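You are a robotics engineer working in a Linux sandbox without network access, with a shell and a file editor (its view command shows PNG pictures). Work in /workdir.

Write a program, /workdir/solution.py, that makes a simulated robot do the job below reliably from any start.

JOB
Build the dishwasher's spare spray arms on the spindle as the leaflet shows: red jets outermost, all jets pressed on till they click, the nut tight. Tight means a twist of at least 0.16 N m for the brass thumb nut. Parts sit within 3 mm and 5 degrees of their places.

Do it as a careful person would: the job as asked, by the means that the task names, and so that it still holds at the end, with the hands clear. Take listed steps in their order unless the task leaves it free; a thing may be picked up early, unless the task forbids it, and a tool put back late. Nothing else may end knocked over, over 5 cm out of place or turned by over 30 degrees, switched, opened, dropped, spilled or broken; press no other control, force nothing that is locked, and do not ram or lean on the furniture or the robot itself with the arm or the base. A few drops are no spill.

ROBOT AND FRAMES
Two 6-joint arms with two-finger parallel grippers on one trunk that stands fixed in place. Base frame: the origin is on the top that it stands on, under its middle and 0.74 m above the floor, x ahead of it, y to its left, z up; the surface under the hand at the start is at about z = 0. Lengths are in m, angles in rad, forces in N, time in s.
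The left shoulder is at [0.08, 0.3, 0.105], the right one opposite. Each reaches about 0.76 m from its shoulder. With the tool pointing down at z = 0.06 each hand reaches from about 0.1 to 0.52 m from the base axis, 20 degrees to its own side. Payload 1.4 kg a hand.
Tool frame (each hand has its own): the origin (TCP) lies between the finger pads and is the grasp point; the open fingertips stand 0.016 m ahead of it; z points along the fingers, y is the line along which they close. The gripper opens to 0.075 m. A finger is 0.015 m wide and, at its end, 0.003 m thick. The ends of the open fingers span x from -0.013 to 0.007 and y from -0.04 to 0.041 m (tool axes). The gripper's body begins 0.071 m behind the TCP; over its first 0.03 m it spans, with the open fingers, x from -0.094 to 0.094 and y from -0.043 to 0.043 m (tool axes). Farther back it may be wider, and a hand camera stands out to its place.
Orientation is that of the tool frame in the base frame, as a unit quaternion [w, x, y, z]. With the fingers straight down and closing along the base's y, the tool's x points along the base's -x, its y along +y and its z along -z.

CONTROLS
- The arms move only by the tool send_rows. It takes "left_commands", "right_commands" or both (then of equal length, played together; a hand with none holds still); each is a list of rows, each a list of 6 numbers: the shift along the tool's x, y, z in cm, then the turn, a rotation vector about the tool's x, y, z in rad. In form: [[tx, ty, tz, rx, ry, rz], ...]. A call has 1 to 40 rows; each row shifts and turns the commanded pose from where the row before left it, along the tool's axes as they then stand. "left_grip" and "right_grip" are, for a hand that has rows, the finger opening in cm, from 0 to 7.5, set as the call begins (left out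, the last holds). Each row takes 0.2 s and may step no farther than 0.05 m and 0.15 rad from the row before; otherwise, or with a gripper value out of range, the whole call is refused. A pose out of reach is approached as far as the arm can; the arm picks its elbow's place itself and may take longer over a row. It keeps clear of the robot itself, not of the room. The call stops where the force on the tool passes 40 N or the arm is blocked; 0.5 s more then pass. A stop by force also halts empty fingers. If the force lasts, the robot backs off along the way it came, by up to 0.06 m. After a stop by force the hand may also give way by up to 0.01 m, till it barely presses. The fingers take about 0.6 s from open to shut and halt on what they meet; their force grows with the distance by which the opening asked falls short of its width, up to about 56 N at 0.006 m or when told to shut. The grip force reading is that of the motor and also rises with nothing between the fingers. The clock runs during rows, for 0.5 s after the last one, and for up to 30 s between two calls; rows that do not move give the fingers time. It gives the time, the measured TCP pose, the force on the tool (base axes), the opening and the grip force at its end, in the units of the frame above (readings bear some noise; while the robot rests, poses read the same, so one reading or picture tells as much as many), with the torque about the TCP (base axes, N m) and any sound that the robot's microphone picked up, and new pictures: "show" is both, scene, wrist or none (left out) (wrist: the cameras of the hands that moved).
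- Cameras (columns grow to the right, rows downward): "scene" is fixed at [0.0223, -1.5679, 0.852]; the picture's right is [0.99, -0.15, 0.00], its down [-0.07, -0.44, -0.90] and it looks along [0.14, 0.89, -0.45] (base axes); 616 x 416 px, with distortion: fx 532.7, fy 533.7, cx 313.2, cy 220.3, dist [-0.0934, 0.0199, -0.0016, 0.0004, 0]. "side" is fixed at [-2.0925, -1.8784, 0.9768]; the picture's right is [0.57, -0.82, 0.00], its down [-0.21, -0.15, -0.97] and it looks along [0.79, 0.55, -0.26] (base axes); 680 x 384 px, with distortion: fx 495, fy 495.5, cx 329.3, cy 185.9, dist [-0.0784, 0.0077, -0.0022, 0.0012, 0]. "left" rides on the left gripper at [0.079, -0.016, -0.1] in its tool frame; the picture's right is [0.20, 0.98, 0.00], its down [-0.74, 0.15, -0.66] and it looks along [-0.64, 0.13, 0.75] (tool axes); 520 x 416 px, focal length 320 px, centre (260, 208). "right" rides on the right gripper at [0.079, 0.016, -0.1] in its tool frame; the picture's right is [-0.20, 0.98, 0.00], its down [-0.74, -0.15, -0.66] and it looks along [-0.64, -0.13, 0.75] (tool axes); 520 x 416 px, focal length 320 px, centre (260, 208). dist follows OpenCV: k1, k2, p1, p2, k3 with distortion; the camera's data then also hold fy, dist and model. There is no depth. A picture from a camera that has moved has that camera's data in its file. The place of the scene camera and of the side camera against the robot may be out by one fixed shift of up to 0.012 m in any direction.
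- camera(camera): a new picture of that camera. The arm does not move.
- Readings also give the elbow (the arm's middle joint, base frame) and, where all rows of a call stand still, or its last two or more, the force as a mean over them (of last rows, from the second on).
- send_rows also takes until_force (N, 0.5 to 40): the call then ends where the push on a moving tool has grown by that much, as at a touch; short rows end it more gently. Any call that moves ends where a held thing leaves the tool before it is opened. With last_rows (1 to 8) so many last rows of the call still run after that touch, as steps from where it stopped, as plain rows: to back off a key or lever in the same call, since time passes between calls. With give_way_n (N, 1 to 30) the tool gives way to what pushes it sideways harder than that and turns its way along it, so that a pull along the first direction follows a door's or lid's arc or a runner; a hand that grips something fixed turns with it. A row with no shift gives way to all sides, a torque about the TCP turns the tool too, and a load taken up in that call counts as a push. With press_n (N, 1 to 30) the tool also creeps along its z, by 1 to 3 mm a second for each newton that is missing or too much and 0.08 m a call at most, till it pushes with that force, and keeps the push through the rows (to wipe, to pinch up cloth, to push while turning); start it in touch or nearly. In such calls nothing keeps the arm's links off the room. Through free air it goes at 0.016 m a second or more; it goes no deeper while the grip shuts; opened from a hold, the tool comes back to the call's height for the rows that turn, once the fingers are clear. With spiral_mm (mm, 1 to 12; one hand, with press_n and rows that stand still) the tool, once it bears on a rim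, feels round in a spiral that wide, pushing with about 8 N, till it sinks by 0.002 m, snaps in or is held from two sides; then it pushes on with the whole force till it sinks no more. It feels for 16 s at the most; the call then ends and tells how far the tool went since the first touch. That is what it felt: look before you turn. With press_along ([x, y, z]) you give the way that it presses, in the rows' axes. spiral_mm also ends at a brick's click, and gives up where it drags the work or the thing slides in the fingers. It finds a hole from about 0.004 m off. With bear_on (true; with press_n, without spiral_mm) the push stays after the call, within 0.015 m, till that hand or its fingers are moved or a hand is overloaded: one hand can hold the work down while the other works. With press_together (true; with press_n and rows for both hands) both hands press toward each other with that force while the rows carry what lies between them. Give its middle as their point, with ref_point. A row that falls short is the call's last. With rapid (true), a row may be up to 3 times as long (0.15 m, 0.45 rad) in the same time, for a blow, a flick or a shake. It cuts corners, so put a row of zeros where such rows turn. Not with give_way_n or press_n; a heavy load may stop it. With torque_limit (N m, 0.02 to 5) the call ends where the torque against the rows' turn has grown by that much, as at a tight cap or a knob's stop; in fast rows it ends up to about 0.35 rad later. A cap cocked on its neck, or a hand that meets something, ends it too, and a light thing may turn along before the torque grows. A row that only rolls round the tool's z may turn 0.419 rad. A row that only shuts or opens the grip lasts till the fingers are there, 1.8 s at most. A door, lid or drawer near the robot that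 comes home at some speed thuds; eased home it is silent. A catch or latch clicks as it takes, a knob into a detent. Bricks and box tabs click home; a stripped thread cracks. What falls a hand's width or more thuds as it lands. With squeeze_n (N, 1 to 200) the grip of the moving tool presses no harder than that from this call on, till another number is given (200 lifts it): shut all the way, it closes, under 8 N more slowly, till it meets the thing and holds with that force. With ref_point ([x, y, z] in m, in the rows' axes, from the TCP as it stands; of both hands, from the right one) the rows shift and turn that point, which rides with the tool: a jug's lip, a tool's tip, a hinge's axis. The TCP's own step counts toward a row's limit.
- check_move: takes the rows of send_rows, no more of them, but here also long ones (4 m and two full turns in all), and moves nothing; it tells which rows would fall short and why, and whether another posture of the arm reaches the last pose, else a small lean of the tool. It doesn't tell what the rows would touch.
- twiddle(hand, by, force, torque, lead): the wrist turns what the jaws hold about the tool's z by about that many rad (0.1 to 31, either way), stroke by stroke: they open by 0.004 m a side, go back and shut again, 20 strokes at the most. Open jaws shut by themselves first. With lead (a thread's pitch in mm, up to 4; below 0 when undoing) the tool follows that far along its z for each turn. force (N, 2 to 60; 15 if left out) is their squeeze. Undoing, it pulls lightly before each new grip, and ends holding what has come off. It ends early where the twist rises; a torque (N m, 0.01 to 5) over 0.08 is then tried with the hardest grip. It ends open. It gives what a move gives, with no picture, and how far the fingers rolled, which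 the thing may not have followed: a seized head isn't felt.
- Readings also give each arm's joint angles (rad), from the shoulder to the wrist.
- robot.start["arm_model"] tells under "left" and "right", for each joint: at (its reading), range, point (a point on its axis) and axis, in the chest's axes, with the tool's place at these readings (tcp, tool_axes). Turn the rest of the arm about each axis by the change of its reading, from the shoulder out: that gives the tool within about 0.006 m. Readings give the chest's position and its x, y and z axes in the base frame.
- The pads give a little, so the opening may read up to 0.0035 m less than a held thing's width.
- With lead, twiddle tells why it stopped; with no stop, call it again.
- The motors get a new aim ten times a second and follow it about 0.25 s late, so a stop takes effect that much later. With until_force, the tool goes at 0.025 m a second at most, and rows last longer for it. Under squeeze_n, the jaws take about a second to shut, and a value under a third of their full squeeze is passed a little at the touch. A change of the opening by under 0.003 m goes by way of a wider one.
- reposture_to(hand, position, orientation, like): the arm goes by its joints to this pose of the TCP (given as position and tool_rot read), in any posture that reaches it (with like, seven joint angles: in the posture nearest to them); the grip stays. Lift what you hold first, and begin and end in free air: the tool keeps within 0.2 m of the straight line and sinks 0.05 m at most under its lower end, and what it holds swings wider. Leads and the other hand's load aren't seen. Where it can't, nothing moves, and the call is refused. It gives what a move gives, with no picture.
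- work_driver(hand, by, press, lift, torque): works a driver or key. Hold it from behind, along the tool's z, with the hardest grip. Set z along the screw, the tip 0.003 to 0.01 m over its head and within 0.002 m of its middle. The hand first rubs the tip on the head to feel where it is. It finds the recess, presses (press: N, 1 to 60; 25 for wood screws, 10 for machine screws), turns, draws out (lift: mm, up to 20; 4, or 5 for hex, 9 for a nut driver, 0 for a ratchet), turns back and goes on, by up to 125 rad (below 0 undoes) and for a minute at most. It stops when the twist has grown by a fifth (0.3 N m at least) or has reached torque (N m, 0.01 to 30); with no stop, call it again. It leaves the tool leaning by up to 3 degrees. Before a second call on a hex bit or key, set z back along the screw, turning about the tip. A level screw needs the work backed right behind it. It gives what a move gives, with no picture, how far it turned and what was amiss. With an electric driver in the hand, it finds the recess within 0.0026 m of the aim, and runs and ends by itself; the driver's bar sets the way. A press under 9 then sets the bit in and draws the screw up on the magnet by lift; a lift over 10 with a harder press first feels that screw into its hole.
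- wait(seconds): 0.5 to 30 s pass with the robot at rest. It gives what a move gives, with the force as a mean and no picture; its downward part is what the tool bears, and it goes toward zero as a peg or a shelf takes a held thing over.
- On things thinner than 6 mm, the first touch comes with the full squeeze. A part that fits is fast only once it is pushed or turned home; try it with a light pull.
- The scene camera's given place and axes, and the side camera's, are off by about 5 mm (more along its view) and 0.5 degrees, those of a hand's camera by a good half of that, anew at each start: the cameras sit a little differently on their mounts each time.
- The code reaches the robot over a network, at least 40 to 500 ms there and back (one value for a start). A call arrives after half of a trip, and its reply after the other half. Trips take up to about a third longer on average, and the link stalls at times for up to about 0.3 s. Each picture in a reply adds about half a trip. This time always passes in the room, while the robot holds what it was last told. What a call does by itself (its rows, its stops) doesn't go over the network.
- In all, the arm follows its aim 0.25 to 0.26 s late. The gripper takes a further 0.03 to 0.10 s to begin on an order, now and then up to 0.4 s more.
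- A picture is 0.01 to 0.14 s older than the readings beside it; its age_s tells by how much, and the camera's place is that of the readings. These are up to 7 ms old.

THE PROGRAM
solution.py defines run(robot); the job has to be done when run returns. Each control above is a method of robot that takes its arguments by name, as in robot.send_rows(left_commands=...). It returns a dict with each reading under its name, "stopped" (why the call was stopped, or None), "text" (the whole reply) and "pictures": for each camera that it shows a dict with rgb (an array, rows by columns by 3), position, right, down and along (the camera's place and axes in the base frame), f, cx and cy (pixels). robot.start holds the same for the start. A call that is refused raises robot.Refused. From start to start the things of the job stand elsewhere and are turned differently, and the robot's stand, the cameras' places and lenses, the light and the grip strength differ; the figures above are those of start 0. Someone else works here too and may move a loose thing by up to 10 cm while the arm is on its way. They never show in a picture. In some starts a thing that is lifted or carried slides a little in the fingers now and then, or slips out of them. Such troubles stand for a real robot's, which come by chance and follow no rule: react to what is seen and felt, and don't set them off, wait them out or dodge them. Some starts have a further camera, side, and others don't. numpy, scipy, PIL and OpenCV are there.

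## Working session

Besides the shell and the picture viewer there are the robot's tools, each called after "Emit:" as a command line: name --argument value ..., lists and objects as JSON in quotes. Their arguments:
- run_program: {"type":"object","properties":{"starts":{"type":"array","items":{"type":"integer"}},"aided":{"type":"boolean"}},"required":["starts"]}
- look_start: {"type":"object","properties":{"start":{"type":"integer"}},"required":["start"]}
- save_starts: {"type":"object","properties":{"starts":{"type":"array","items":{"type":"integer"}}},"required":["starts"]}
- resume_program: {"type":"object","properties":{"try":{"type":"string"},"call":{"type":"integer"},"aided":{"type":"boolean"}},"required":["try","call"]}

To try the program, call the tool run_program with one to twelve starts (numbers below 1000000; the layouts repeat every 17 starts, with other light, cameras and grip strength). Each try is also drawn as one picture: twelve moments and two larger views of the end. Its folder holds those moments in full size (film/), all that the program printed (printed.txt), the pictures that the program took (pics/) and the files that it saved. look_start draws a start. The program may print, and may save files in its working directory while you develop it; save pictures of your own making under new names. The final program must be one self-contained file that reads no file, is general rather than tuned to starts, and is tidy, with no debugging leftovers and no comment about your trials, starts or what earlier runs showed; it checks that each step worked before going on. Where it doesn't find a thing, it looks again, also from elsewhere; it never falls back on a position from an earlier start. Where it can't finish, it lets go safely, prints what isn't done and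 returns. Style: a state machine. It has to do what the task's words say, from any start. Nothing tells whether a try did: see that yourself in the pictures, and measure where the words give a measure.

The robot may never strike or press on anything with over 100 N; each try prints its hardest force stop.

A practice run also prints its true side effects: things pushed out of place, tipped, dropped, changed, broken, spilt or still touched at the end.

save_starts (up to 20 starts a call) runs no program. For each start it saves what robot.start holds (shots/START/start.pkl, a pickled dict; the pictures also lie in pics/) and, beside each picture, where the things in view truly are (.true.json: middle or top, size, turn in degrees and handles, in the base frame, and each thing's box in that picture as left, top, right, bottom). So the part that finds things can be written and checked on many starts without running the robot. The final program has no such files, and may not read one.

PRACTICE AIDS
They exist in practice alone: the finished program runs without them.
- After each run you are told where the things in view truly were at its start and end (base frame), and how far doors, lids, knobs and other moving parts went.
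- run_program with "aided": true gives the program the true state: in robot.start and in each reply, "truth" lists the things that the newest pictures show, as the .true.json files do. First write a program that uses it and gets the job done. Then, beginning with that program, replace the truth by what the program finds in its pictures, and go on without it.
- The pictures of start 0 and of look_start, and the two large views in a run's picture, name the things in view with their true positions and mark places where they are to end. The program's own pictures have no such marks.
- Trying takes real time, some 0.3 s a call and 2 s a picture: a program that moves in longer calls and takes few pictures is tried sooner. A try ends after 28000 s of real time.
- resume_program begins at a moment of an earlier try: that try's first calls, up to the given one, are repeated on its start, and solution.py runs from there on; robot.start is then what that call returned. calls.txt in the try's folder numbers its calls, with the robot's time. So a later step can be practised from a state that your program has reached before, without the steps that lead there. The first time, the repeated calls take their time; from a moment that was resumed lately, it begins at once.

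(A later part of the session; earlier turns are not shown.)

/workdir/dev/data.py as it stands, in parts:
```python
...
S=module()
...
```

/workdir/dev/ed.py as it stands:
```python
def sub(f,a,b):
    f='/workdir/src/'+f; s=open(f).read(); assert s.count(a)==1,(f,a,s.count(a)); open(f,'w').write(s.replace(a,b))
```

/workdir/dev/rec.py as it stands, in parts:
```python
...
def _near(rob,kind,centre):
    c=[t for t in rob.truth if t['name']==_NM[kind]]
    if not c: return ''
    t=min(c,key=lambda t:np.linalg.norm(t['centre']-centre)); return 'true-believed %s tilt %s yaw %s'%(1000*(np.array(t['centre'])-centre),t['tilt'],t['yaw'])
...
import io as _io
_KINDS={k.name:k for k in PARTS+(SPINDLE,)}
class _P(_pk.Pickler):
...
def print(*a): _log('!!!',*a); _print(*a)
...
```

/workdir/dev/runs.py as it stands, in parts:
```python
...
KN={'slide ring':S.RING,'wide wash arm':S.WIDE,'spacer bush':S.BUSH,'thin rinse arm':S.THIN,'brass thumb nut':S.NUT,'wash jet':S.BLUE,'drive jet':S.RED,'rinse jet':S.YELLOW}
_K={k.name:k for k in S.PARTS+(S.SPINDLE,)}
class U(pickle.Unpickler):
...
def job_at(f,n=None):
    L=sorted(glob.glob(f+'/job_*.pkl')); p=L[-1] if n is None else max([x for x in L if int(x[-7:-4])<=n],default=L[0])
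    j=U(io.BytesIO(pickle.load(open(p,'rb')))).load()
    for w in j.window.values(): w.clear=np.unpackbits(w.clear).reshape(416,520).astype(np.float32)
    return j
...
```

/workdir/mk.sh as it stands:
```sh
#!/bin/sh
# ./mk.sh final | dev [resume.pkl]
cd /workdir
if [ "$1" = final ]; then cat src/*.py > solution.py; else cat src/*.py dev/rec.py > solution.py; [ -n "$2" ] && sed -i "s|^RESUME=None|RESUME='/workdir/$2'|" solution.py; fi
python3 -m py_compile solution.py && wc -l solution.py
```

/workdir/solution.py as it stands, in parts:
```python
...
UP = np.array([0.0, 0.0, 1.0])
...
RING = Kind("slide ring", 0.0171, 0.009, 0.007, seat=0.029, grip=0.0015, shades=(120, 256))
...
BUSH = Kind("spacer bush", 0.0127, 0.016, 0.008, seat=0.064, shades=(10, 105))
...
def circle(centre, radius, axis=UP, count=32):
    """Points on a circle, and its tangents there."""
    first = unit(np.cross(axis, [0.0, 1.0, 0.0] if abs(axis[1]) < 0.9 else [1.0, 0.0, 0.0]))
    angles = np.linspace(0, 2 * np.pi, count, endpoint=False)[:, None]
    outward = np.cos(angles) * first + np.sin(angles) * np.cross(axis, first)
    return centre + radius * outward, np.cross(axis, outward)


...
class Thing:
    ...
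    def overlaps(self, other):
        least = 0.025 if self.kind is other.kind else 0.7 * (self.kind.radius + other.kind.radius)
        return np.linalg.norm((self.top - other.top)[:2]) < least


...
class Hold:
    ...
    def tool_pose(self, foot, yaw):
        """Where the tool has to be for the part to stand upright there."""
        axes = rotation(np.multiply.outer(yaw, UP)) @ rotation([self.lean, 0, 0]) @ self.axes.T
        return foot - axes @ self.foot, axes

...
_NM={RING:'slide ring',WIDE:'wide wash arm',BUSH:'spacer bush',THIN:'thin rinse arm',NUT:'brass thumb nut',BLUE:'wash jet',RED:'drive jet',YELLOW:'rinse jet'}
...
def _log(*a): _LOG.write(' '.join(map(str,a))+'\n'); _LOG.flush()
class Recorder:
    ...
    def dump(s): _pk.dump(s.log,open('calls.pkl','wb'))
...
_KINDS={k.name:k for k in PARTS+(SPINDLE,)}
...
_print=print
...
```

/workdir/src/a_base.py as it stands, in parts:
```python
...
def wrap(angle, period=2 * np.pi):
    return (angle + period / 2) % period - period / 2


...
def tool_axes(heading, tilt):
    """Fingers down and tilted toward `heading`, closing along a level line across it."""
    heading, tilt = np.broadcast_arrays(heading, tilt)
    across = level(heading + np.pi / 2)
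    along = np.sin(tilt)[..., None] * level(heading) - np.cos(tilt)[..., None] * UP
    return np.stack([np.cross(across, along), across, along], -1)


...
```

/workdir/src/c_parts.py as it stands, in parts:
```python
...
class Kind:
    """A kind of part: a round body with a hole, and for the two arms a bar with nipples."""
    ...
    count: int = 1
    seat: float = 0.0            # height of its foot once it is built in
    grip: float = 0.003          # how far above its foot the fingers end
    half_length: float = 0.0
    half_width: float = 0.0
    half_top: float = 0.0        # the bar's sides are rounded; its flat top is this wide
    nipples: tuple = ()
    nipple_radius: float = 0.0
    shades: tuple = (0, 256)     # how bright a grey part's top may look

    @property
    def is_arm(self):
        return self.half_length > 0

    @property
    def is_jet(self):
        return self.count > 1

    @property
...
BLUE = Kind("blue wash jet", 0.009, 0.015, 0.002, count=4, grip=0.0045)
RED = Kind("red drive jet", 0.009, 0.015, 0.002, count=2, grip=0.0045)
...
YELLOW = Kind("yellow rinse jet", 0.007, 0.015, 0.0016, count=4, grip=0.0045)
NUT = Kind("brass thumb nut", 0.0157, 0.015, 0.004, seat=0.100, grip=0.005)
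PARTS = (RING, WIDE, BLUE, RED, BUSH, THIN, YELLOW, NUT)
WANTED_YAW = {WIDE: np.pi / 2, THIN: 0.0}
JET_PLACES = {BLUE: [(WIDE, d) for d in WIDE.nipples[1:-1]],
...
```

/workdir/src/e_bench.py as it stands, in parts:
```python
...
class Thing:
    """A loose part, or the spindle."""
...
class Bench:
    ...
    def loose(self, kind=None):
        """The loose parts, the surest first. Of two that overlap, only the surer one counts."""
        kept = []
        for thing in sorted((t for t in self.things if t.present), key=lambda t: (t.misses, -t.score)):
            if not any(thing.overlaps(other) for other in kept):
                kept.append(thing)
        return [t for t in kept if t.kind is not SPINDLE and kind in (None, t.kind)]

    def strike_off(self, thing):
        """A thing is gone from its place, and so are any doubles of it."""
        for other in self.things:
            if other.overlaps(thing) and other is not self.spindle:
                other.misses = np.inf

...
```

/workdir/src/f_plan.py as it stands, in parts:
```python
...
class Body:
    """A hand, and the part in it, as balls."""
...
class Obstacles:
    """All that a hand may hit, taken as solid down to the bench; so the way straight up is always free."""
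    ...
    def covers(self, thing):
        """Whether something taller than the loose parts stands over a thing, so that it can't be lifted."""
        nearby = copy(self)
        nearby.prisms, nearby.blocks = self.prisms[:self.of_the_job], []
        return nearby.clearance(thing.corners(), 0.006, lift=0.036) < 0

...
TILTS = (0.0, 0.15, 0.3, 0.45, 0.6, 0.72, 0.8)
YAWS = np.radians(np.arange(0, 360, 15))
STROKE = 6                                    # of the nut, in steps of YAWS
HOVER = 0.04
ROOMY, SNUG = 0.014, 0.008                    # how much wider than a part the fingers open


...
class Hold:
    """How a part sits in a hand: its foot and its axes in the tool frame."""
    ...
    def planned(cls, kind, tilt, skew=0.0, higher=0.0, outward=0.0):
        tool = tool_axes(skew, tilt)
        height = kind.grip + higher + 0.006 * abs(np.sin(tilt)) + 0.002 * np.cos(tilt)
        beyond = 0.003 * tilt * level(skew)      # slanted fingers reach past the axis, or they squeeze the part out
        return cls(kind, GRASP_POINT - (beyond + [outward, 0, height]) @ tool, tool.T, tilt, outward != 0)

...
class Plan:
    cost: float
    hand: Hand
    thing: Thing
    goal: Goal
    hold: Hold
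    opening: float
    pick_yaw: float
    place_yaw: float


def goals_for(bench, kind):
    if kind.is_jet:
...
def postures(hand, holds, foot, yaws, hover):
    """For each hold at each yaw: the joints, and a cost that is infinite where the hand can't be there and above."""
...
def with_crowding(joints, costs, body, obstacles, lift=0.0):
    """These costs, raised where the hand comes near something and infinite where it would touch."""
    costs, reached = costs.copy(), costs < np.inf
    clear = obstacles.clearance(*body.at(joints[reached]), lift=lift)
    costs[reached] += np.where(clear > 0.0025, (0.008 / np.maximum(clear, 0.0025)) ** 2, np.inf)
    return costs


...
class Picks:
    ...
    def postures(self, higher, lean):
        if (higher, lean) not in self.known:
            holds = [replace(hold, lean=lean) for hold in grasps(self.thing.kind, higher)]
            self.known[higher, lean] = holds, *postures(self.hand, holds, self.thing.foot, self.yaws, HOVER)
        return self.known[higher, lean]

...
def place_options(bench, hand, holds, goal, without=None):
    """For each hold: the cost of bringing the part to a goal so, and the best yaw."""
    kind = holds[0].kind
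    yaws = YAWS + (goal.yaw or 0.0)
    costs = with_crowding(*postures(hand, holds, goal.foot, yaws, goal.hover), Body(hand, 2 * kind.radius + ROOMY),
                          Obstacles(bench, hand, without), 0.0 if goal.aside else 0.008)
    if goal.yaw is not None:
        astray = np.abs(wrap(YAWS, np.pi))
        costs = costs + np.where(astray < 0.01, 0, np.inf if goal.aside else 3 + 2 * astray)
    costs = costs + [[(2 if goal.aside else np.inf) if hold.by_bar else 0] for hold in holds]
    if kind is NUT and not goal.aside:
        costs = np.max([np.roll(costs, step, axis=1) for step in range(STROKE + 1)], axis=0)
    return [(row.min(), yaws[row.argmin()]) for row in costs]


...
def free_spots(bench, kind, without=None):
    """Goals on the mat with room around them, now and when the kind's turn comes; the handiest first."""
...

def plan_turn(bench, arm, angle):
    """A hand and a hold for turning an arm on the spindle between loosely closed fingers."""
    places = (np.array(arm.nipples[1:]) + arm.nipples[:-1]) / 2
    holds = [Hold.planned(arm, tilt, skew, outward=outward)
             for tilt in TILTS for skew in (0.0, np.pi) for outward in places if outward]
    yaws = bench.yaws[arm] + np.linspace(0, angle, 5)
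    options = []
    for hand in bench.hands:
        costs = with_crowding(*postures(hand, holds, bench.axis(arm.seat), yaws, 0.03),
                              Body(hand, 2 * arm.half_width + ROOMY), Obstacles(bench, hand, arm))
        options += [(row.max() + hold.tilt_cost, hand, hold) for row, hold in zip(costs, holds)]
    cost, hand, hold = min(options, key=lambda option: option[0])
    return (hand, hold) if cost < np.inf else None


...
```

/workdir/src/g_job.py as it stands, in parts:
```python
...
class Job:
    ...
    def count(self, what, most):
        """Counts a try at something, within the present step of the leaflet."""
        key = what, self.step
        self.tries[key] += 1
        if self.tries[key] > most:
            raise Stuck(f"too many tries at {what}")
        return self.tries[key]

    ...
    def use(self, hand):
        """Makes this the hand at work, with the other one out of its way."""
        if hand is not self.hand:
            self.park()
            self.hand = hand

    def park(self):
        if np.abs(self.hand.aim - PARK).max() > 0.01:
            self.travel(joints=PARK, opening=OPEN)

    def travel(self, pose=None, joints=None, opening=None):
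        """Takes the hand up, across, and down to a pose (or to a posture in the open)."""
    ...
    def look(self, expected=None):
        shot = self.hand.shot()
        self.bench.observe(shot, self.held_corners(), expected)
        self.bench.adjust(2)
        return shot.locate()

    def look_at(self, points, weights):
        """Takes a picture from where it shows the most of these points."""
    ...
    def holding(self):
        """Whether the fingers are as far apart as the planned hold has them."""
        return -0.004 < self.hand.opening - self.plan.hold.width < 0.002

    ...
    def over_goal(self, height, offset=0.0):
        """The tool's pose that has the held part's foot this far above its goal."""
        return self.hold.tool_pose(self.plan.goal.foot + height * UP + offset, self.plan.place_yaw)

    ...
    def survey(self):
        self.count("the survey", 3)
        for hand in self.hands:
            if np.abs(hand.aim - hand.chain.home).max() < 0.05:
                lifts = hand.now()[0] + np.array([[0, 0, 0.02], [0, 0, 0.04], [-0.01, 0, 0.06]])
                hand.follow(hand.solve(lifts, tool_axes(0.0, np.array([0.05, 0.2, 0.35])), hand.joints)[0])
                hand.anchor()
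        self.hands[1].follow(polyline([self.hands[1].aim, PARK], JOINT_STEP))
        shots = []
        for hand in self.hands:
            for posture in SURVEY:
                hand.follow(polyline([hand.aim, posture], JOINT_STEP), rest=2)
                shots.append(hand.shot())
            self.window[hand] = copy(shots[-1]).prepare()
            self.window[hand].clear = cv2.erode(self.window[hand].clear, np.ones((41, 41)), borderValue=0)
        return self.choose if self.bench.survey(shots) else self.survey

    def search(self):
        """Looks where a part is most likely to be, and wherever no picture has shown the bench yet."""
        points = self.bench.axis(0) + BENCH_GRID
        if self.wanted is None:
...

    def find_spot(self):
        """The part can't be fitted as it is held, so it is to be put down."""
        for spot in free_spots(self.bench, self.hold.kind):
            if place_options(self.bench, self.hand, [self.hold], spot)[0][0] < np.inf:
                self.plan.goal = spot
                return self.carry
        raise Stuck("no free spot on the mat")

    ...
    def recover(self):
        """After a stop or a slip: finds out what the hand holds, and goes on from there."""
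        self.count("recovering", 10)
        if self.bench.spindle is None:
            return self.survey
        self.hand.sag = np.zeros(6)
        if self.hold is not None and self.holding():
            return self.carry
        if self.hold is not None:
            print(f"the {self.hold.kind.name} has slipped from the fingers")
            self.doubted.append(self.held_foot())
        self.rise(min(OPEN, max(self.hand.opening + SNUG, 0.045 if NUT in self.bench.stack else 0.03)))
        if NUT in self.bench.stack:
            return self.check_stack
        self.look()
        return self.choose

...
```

```bash
cd /workdir; cat > /tmp/r2.py <<'EOF'
import sys; sys.path.insert(0,'dev')
from runs import *
j=job_at('runs/033_start54'); B=j.bench; h=j.hands[0]; print(B.mat-B.spindle.top[:2])
Y=np.radians(np.arange(-135,136,15))
for tilt in (-.65,-.5,-.3,0,.8):
    print('tilt',tilt,'  ',' '.join('%4d'%y for y in np.degrees(Y)))
    for r in (.15,.2,.25,.3,.35,.4,.45,.5,.55):
        foot=h.chain.shoulder*[1,1,0]+[r,0,.003]
        q,c=S.postures(h,[S.Hold.planned(S.BLUE,tilt)],foot,Y,.04)
        print('   r %.2f  '%r,' '.join('%4.1f'%x if x<np.inf else '   .' for x in c[0]))
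for tilt in (-.75,-.7,-.65,-.6,-.55,-.5,.72,.8,.85,.9):
    R=S.tool_axes(0.,tilt); b=S.Body(h,.03); z=((b.centres-S.GRASP_POINT)@R.T)[:,2]-b.sizes[:len(b.centres)]; print(tilt,'lowest below grasp point %.1f'%(-z.min()*1e3),b.centres[z.argmin()])
EOF
python3 /tmp/r2.py
```

```text
[[-0.18 -0.34]
 [ 0.13  0.34]]
tilt -0.65    -135 -119 -105  -90  -75  -59  -45  -29  -14    0   14   29   45   59   75   90  105  119  135
   r 0.15      .  0.6  0.5  0.5  0.5  0.5  0.5  0.5  0.5  0.5  0.5  0.5  0.5  0.4  0.5  0.5  0.5  0.6    .
   r 0.20      .  0.1  0.1  0.1  0.1  0.1  0.2  0.5    .    .    .  0.5  0.2  0.1  0.1  0.1  0.1  0.1    .
   r 0.25      .  0.1  0.1  0.1  0.1  0.2    .    .    .    .    .    .    .  0.2  0.1  0.1  0.1  0.1    .
   r 0.30      .  0.2  0.1  0.1  0.1    .    .    .    .    .    .    .    .    .  0.1  0.1  0.1  0.1    .
   r 0.35      .  0.2  0.1  0.1  0.3    .    .    .    .    .    .    .    .    .  0.3  0.1  0.1  0.2    .
   r 0.40      .  0.2  0.1  0.1    .    .    .    .    .    .    .    .    .    .    .  0.1  0.1  0.2    .
   r 0.45      .  0.2  0.1  0.4    .    .    .    .    .    .    .    .    .    .    .  0.4  0.1  0.2    .
   r 0.50      .  0.3  0.3    .    .    .    .    .    .    .    .    .    .    .    .    .  0.3  0.2    .
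   r 0.55      .  0.4    .    .    .    .    .    .    .    .    .    .    .    .    .    .    .  0.3    .
tilt -0.5    -135 -119 -105  -90  -75  -59  -45  -29  -14    0   14   29   45   59   75   90  105  119  135
   r 0.15      .  0.6  0.5  0.5  0.5  0.4  0.4  0.4  0.4  0.4  0.4  0.4  0.4  0.4  0.5  0.5  0.5  0.6    .
   r 0.20      .  0.1  0.1  0.1  0.1  0.1  0.1  0.1  0.2  0.2  0.2  0.1  0.1  0.1  0.1  0.1  0.1  0.1    .
   r 0.25      .  0.1  0.1  0.1  0.1  0.1  0.2  0.3    .    .    .  0.3  0.2  0.1  0.1  0.1  0.1  0.1    .
   r 0.30      .  0.2  0.1  0.1  0.1  0.2    .    .    .    .    .    .    .  0.2  0.1  0.1  0.1  0.2    .
   r 0.35      .  0.2  0.1  0.1  0.1    .    .    .    .    .    .    .    .    .  0.1  0.1  0.1  0.2    .
   r 0.40      .  0.2  0.1  0.1  0.4    .    .    .    .    .    .    .    .    .  0.4  0.1  0.1  0.2    .
   r 0.45      .  0.3  0.2  0.3    .    .    .    .    .    .    .    .    .    .    .  0.3  0.1  0.2    .
   r 0.50      .  0.3  0.3    .    .    .    .    .    .    .    .    .    .    .    .    .  0.3  0.2    .
   r 0.55      .  0.6    .    .    .    .    .    .    .    .    .    .    .    .    .    .    .  0.4    .
tilt -0.3    -135 -119 -105  -90  -75  -59  -45  -29  -14    0   14   29   45   59   75   90  105  119  135
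   r 0.15      .  0.6  0.5  0.5  0.5  0.4  0.4  0.4  0.4  0.4  0.4  0.4  0.4  0.4  0.5  0.5  0.5  0.6    .
   r 0.20      .  0.2  0.1  0.1  0.1  0.1  0.1  0.1  0.1  0.1  0.1  0.1  0.1  0.1  0.1  0.1  0.1  0.1    .
   r 0.25      .  0.2  0.1  0.1  0.1  0.1  0.1  0.1  0.1  0.1  0.1  0.1  0.1  0.1  0.1  0.1  0.1  0.2    .
   r 0.30      .  0.2  0.1  0.1  0.1  0.1  0.1  0.1  0.2  0.2  0.2  0.1  0.1  0.1  0.1  0.1  0.1  0.2    .
   r 0.35      .  0.3  0.1  0.1  0.1  0.1  0.2    .    .    .    .    .  0.2  0.1  0.1  0.1  0.1  0.2    .
   r 0.40      .  0.3  0.2  0.1  0.2  0.5    .    .    .    .    .    .    .  0.5  0.2  0.1  0.1  0.2    .
   r 0.45      .  0.3  0.2  0.2    .    .    .    .    .    .    .    .    .    .    .  0.2  0.2  0.2    .
   r 0.50      .  0.4  0.4    .    .    .    .    .    .    .    .    .    .    .    .    .  0.4  0.3    .
   r 0.55      .  1.1    .    .    .    .    .    .    .    .    .    .    .    .    .    .    .  1.0    .
tilt 0    -135 -119 -105  -90  -75  -59  -45  -29  -14    0   14   29   45   59   75   90  105  119  135
   r 0.15      .  0.6  0.6  0.5  0.5  0.5  0.5  0.5  0.5  0.4  0.4  0.5  0.5  0.5  0.5  0.5  0.5  0.6    .
   r 0.20      .  0.3  0.2  0.1  0.1  0.1  0.1  0.1  0.0  0.0  0.0  0.0  0.1  0.1  0.1  0.1  0.1  0.2    .
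   r 0.25      .  0.4  0.2  0.1  0.1  0.1  0.1  0.1  0.0  0.0  0.0  0.0  0.1  0.1  0.1  0.1  0.1  0.2    .
   r 0.30      .  0.5  0.2  0.1  0.1  0.1  0.1  0.1  0.0  0.0  0.0  0.1  0.1  0.1  0.1  0.1  0.2  0.3    .
   r 0.35      .    .  0.2  0.1  0.1  0.1  0.1  0.1  0.1  0.1  0.1  0.1  0.1  0.1  0.1  0.1  0.2  0.3    .
   r 0.40      .    .  0.2  0.1  0.1  0.1  0.1  0.1  0.1  0.1  0.1  0.1  0.1  0.1  0.1  0.1  0.2  0.3    .
   r 0.45      .    .  0.2  0.2  0.2  0.4  0.5  0.8    .    .    .  0.8  0.5  0.4  0.2  0.2  0.2  0.3    .
   r 0.50      .    .  1.1    .    .    .    .    .    .    .    .    .    .    .    .    .  1.1  0.6    .
   r 0.55      .    .    .    .    .    .    .    .    .    .    .    .    .    .    .    .    .    .    .
tilt 0.8    -135 -119 -105  -90  -75  -59  -45  -29  -14    0   14   29   45   59   75   90  105  119  135
   r 0.15      .    .    .    .    .  0.7  0.7  0.7  0.7  0.8  0.7  0.7  0.7  0.7    .    .    .    .    .
   r 0.20      .    .    .    .  0.4  0.2  0.1  0.1  0.1  0.1  0.1  0.1  0.1  0.1  0.2    .    .    .    .
   r 0.25      .    .    .    .  0.2  0.1  0.1  0.1  0.1  0.1  0.1  0.1  0.1  0.1  0.2    .    .    .    .
   r 0.30      .    .    .    .  0.2  0.1  0.1  0.1  0.1  0.1  0.1  0.1  0.1  0.1  0.2  0.4    .    .    .
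   r 0.35      .    .    .  0.5  0.2  0.1  0.1  0.0  0.0  0.0  0.0  0.0  0.1  0.1  0.1  0.3    .    .    .
   r 0.40      .    .    .  0.4  0.1  0.1  0.1  0.0  0.0  0.0  0.0  0.0  0.0  0.1  0.1  0.3    .    .    .
   r 0.45      .    .    .    .  0.1  0.1  0.1  0.0  0.0  0.0  0.0  0.0  0.0  0.1  0.1    .    .    .    .
   r 0.50      .    .    .    .  0.3  0.1  0.0  0.0  0.0  0.0  0.0  0.0  0.0  0.1  0.3    .    .    .    .
   r 0.55      .    .    .    .    .  0.3  0.1  0.0  0.0  0.0  0.0  0.0  0.0  0.3    .    .    .    .    .
-0.75 lowest below grasp point 21.3 [-0.1  -0.01 -0.05]
-0.7 lowest below grasp point 15.5 [-0.1  -0.01 -0.05]
-0.65 lowest below grasp point 9.6 [-0.1  -0.01 -0.05]
-0.6 lowest below grasp point 3.9 [-0.   -0.01  0.02]
-0.55 lowest below grasp point 3.8 [-0.   -0.01  0.02]
-0.5 lowest below grasp point 3.7 [-0.   -0.01  0.02]
0.72 lowest below grasp point 4.8 [ 0.01 -0.01  0.02]
0.8 lowest below grasp point 5.0 [ 0.01 -0.01  0.02]
0.85 lowest below grasp point 5.7 [ 0.09  0.02 -0.11]
0.9 lowest below grasp point 13.4 [ 0.09  0.02 -0.11]
```

```bash
cd /workdir; cat > /tmp/e4.py <<'EOF'
import sys; sys.path.insert(0,'dev')
from ed import sub
sub('c_parts.py','''    shades: tuple = (0, 256)     # how bright a grey part's top may look
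''','''    shades: tuple = (0, 256)     # how bright a grey part's top may look
    fallen: "Kind" = None        # if this stands for a part that has fallen over: that part's kind
''')
sub('c_parts.py','''WANTED_YAW =''','''# After a fall, a small part may lie on its side (its yaw is then where its top points) or upside down.
ON_SIDE = {kind: Kind(kind.name + " on its side", kind.radius, 2 * kind.radius, 0.0, half_width=kind.height / 2,
                      grip=max(kind.radius - 0.006, 0.002), fallen=kind) for kind in PARTS if not kind.is_arm}
UPTURNED = {kind: Kind("upturned " + kind.name, kind.radius, kind.height, 0.0, grip=0.002, fallen=kind)
            for kind in (BLUE, RED, YELLOW, NUT)}
WANTED_YAW =''')
sub('f_plan.py','''    place_yaw: float

''','''    place_yaw: float
    release: Hold = None     # of a fallen part: how the hand stands to let go

''')
sub('f_plan.py','''        astray = np.abs(wrap(YAWS, np.pi))
''','''        astray = np.abs(wrap(YAWS, np.pi if kind.is_arm else 2 * np.pi))
''')
sub('f_plan.py','''def plan_turn(bench, arm, angle):''','''def upendings(kind):
    """Ways to handle a fallen part: their cost, and the holds for picking and for letting go. Tilting the hand
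    from one side to the other gives it nearly a quarter turn; the dear ways only move it to where that can be done."""
    tumbling = np.hypot(kind.radius, kind.fallen.height / 2) - 0.0045 - kind.grip
    ways = [(cost, Hold.planned(kind, first, skew), Hold.planned(kind, second, skew, tumbling))
            for cost, first, second, skew in ((0, 0.8, -0.62, np.pi), (0.5, -0.55, 0.85, 0),
                                              (2, 0.6, -0.62, np.pi), (2, -0.4, 0.85, 0))]
    for tilt, quarters in product(TILTS, range(4)):
        hold = replace(Hold.planned(kind, tilt, quarters * np.pi / 2), by_bar=quarters % 2 * kind.half_width > 0)
        ways.append((MOVE_ONLY + hold.tilt_cost, hold, hold))
    return ways


def plan_upending(bench, thing):
    """The best next step to stand a fallen part up, or None."""
    kind, part = thing.kind, thing.kind.fallen
    (extras, picks, releases), opening = zip(*upendings(kind)), 2 * kind.radius + ROOMY
    yaws = YAWS if kind is not ON_SIDE[part] else thing.yaw + np.array([0.0] if part in UPTURNED else [0.0, np.pi])
    tumbles = [hold for cost, hold, _ in upendings(ON_SIDE[part]) if cost < 1]
    plans = []
    for hand in bench.hands:
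        obstacles = Obstacles(bench, hand, thing)

        def costs(holds, foot, angles):
            return with_crowding(*postures(hand, holds, foot, angles, HOVER), Body(hand, opening), obstacles)

        firsts = costs(picks, thing.foot, yaws) + np.array(extras)[:, None]
        if firsts.min() == np.inf or obstacles.covers(thing):
            continue
        for spot, way in product(free_spots(bench, part, thing)[:6], np.argsort(firsts.min(1))[:4]):
            seconds = costs([releases[way]], spot.foot, YAWS)[0]
            if kind is not ON_SIDE[part] or extras[way] >= MOVE_ONLY:
                seconds = seconds + np.minimum(costs(tumbles, spot.foot, YAWS).min(0), MOVE_ONLY)
            yaw = YAWS[seconds.argmin()]
            plans.append(Plan(firsts[way].min() + seconds.min(), hand, thing, replace(spot, yaw=yaw), picks[way], opening,
                              yaws[firsts[way].argmin()], yaw, releases[way]))
    return min((plan for plan in plans if plan.cost < np.inf), key=lambda plan: plan.cost, default=None)


def plan_turn(bench, arm, angle):''')
sub('f_plan.py','''HOVER = 0.04
''','''HOVER = 0.04
MOVE_ONLY = 8                                 # the cost of a carry that leaves a fallen part lying
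''')
sub('g_job.py','''            return self.choose
        self.hold = replace(plan.hold, foot=''','''            return self.choose
        if plan.release is not None:
            self.hold = plan.hold
            return self.upend
        self.hold = replace(plan.hold, foot=''')
sub('g_job.py','''    def find_spot(self):''','''    def upend(self):
        """Brings a fallen part above a free spot, and tilts it on the way."""
        self.count("carrying", 30)
        self.hold = self.plan.release
        self.travel(self.over_goal(self.plan.goal.hover))
        return self.put_down

    def find_spot(self):''')
sub('g_job.py','''        if self.hold is not None and self.holding():
            return self.carry
''','''        if self.hold is not None and self.holding():
            return self.upend if self.hold.kind.fallen else self.carry
''')
EOF
python3 /tmp/e4.py
sed -i 's/_KINDS={k.name:k for k in PARTS+(SPINDLE,)}/_KINDS={k.name:k for k in PARTS+(SPINDLE,*ON_SIDE.values(),*UPTURNED.values())}/; s/_NM\[kind\]/_NM[kind.fallen or kind]/' dev/rec.py
sed -i 's/for k in S.PARTS+(S.SPINDLE,)}/for k in S.PARTS+(S.SPINDLE,*S.ON_SIDE.values(),*S.UPTURNED.values())}/' dev/runs.py
cat > /tmp/r3.py <<'EOF'
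import sys,time; sys.path.insert(0,'dev')
from runs import *
j=job_at('runs/033_start58',0); B=j.bench
for k in (S.BLUE,S.NUT):
    t=B.loose(k)[0]; B.strike_off(t); print(k.name,t.top)
    for kind,yaw in [(S.UPTURNED[k],0)]+[(S.ON_SIDE[k],y) for y in np.radians(np.arange(0,360,45))]:
        th=S.Thing(kind,t.foot+kind.height*S.UP,yaw); t0=time.time(); p=S.plan_upending(B,th)
        print(kind.name,'%.0f'%np.degrees(yaw),p and (p.hand.side,'%.1f'%p.cost,p.hold.tilt,p.release.tilt,p.hold.by_bar,p.goal.foot,np.degrees(p.place_yaw).round()),'%.1fs'%(time.time()-t0))
EOF
python3 /tmp/r3.py
```

```text
blue wash jet [0.47 0.22 0.02]
upturned blue wash jet 0 ('left', '1.0', 0.8, -0.62, False, array([ 0.24, -0.08,  0.  ]), np.float64(195.0)) 3.0s
blue wash jet on its side 0 ('left', '8.4', 0.0, 0.0, True, array([ 0.29, -0.08,  0.  ]), np.float64(120.0)) 1.7s
blue wash jet on its side 45 ('left', '8.4', 0.3, 0.3, True, array([ 0.29, -0.03,  0.  ]), np.float64(120.0)) 1.7s
blue wash jet on its side 90 ('left', '0.6', 0.8, -0.62, False, array([ 0.26, -0.13,  0.  ]), np.float64(225.0)) 0.9s
blue wash jet on its side 135 ('left', '0.3', 0.8, -0.62, False, array([ 0.26, -0.13,  0.  ]), np.float64(225.0)) 1.3s
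blue wash jet on its side 180 ('left', '2.3', 0.6, -0.62, False, array([ 0.26, -0.13,  0.  ]), np.float64(225.0)) 1.6s
blue wash jet on its side 225 ('left', '2.4', 0.6, -0.62, False, array([ 0.26, -0.13,  0.  ]), np.float64(225.0)) 1.2s
blue wash jet on its side 270 ('left', '0.8', -0.55, 0.85, False, array([ 0.29, -0.08,  0.  ]), np.float64(300.0)) 1.2s
blue wash jet on its side 315 ('left', '8.3', 0.3, 0.3, True, array([ 0.29, -0.03,  0.  ]), np.float64(165.0)) 1.7s
brass thumb nut [ 0.35 -0.18  0.02]
upturned brass thumb nut 0 ('right', '0.4', 0.8, -0.62, False, array([ 0.31, -0.11,  0.  ]), np.float64(120.0)) 4.1s
brass thumb nut on its side 0 ('right', '8.3', 0.0, 0.0, True, array([ 0.31, -0.11,  0.  ]), np.float64(255.0)) 3.7s
brass thumb nut on its side 45 ('right', '8.3', 0.0, 0.0, True, array([ 0.29, -0.06,  0.  ]), np.float64(180.0)) 3.3s
brass thumb nut on its side 90 ('left', '0.3', 0.8, -0.62, False, array([ 0.26, -0.16,  0.  ]), np.float64(225.0)) 2.3s
brass thumb nut on its side 135 ('right', '0.3', 0.8, -0.62, False, array([ 0.26, -0.21,  0.  ]), np.float64(105.0)) 2.5s
brass thumb nut on its side 180 ('left', '1.3', -0.55, 0.85, False, array([ 0.31, -0.16,  0.  ]), np.float64(285.0)) 3.2s
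brass thumb nut on its side 225 ('right', '0.2', 0.8, -0.62, False, array([ 0.26, -0.21,  0.  ]), np.float64(105.0)) 3.3s
brass thumb nut on its side 270 ('right', '0.3', 0.8, -0.62, False, array([ 0.26, -0.21,  0.  ]), np.float64(105.0)) 2.8s
brass thumb nut on its side 315 ('right', '2.3', -0.4, 0.85, False, array([ 0.31, -0.11,  0.  ]), np.float64(75.0)) 3.6s
```

```bash
cd /workdir; cat > /tmp/e5.py <<'EOF'
import sys; sys.path.insert(0,'dev')
from ed import sub
sub('g_job.py','''            self.hold = plan.hold
            return self.upend
''','''            self.hold = plan.release
            return self.upend
''')
sub('g_job.py','''        self.hold = self.plan.release
        self.travel(self.over_goal(self.plan.goal.hover))
''','''        self.travel(self.over_goal(self.plan.goal.hover))
''')
EOF
python3 /tmp/e5.py
cat > dev/exp_tumble.py <<'EOF'

_UP2={k:Kind("upturned "+k.name,k.radius,k.height,0.0,grip=0.002,fallen=k) for k in (BUSH,RING)}
_KINDS.update({k.name:k for k in _UP2.values()})
class Exp(Job):
    def true(s,kind,near):
        c=[t for t in s.robot.truth if t['name']==_NM[kind] and np.linalg.norm(t['centre'][:2]-near[:2])<.06]
        return min(c,key=lambda t:np.linalg.norm(t['centre'][:2]-near[:2])) if c else None
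    def choose(s):
        B=s.bench
        if not s.todo: s.park(); return None
        k,n=s.todo[0]; up=UPTURNED.get(k) or _UP2[k]
        if s.at is None:
            L=B.loose(k)
            if not L: s.todo.pop(0); return s.choose
            t=min(L,key=lambda t:np.linalg.norm(t.top-[.25,0,0])); B.strike_off(t); th=Thing(up,t.top.copy())
        else:
            T=s.true(k,s.at)
            for i in range(2):
                if T: s.at=np.array(T['centre'])
                s.tries['looking',s.step]=(s.tries['looking',s.step]+1)%50
                pts=circle(s.at+np.array([[.06,.05,0],[-.03,-.07,0]][i]),.05,count=8)[0]; s.look_at(np.vstack([pts,[s.at]*6]),np.ones(14)); T=s.true(k,s.at) or T
                _log('VIEW #%d'%s.robot.n,k.name,'believed yaw %.0f'%np.degrees(s.yaw),T)
            _print(k.name,'believed yaw %.0f'%np.degrees(s.yaw),T)
            if T is None or n==0: s.todo.pop(0); s.at=None; return s.choose
            kind=ON_SIDE[k] if 45<T['tilt']<135 else up; th=Thing(kind,np.array(T['centre'][:2]+[T['foot_top_z'][0]+kind.height]),s.yaw)
            for o in B.things:
                if o.overlaps(th) and o is not B.spindle: o.misses=np.inf
        s.plan=plan_upending(B,th)
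        if s.plan is None: _print('no plan'); s.todo.pop(0); s.at=None; return s.choose
        p=s.plan; _log('   plan',th.kind.name,p.hand.side,p.cost,p.hold.tilt,p.release.tilt,p.goal.foot*1e3); s.todo[0]=k,n-1; s.at=p.goal.foot; s.yaw=p.place_yaw; s.tries['carrying',s.step]=0
        s.use(p.hand); s.travel(p.hold.tool_pose(th.foot+HOVER*UP,p.pick_yaw),opening=p.opening); s.look(); _log('HOVER #%d'%s.robot.n,k.name,'believed yaw %.0f'%np.degrees(th.yaw),s.true(k,th.top))
        return s.grasp
def run(robot):
    robot=Recorder(robot)
    try:
        j=Exp(robot); j.at=None; j.todo=[(BLUE,4),(YELLOW,4),(NUT,4),(BUSH,2),(RED,3),(RING,2)]; j.run()
    except Exception: _log(_tb.format_exc()); raise
    finally: robot.dump(); _pk.dump(_LINKS,open('links.pkl','wb')); _pk.dump(_GL,open('glides.pkl','wb'))
EOF
./mk.sh dev && cat dev/exp_tumble.py >> solution.py
```

```text
2278 solution.py
```

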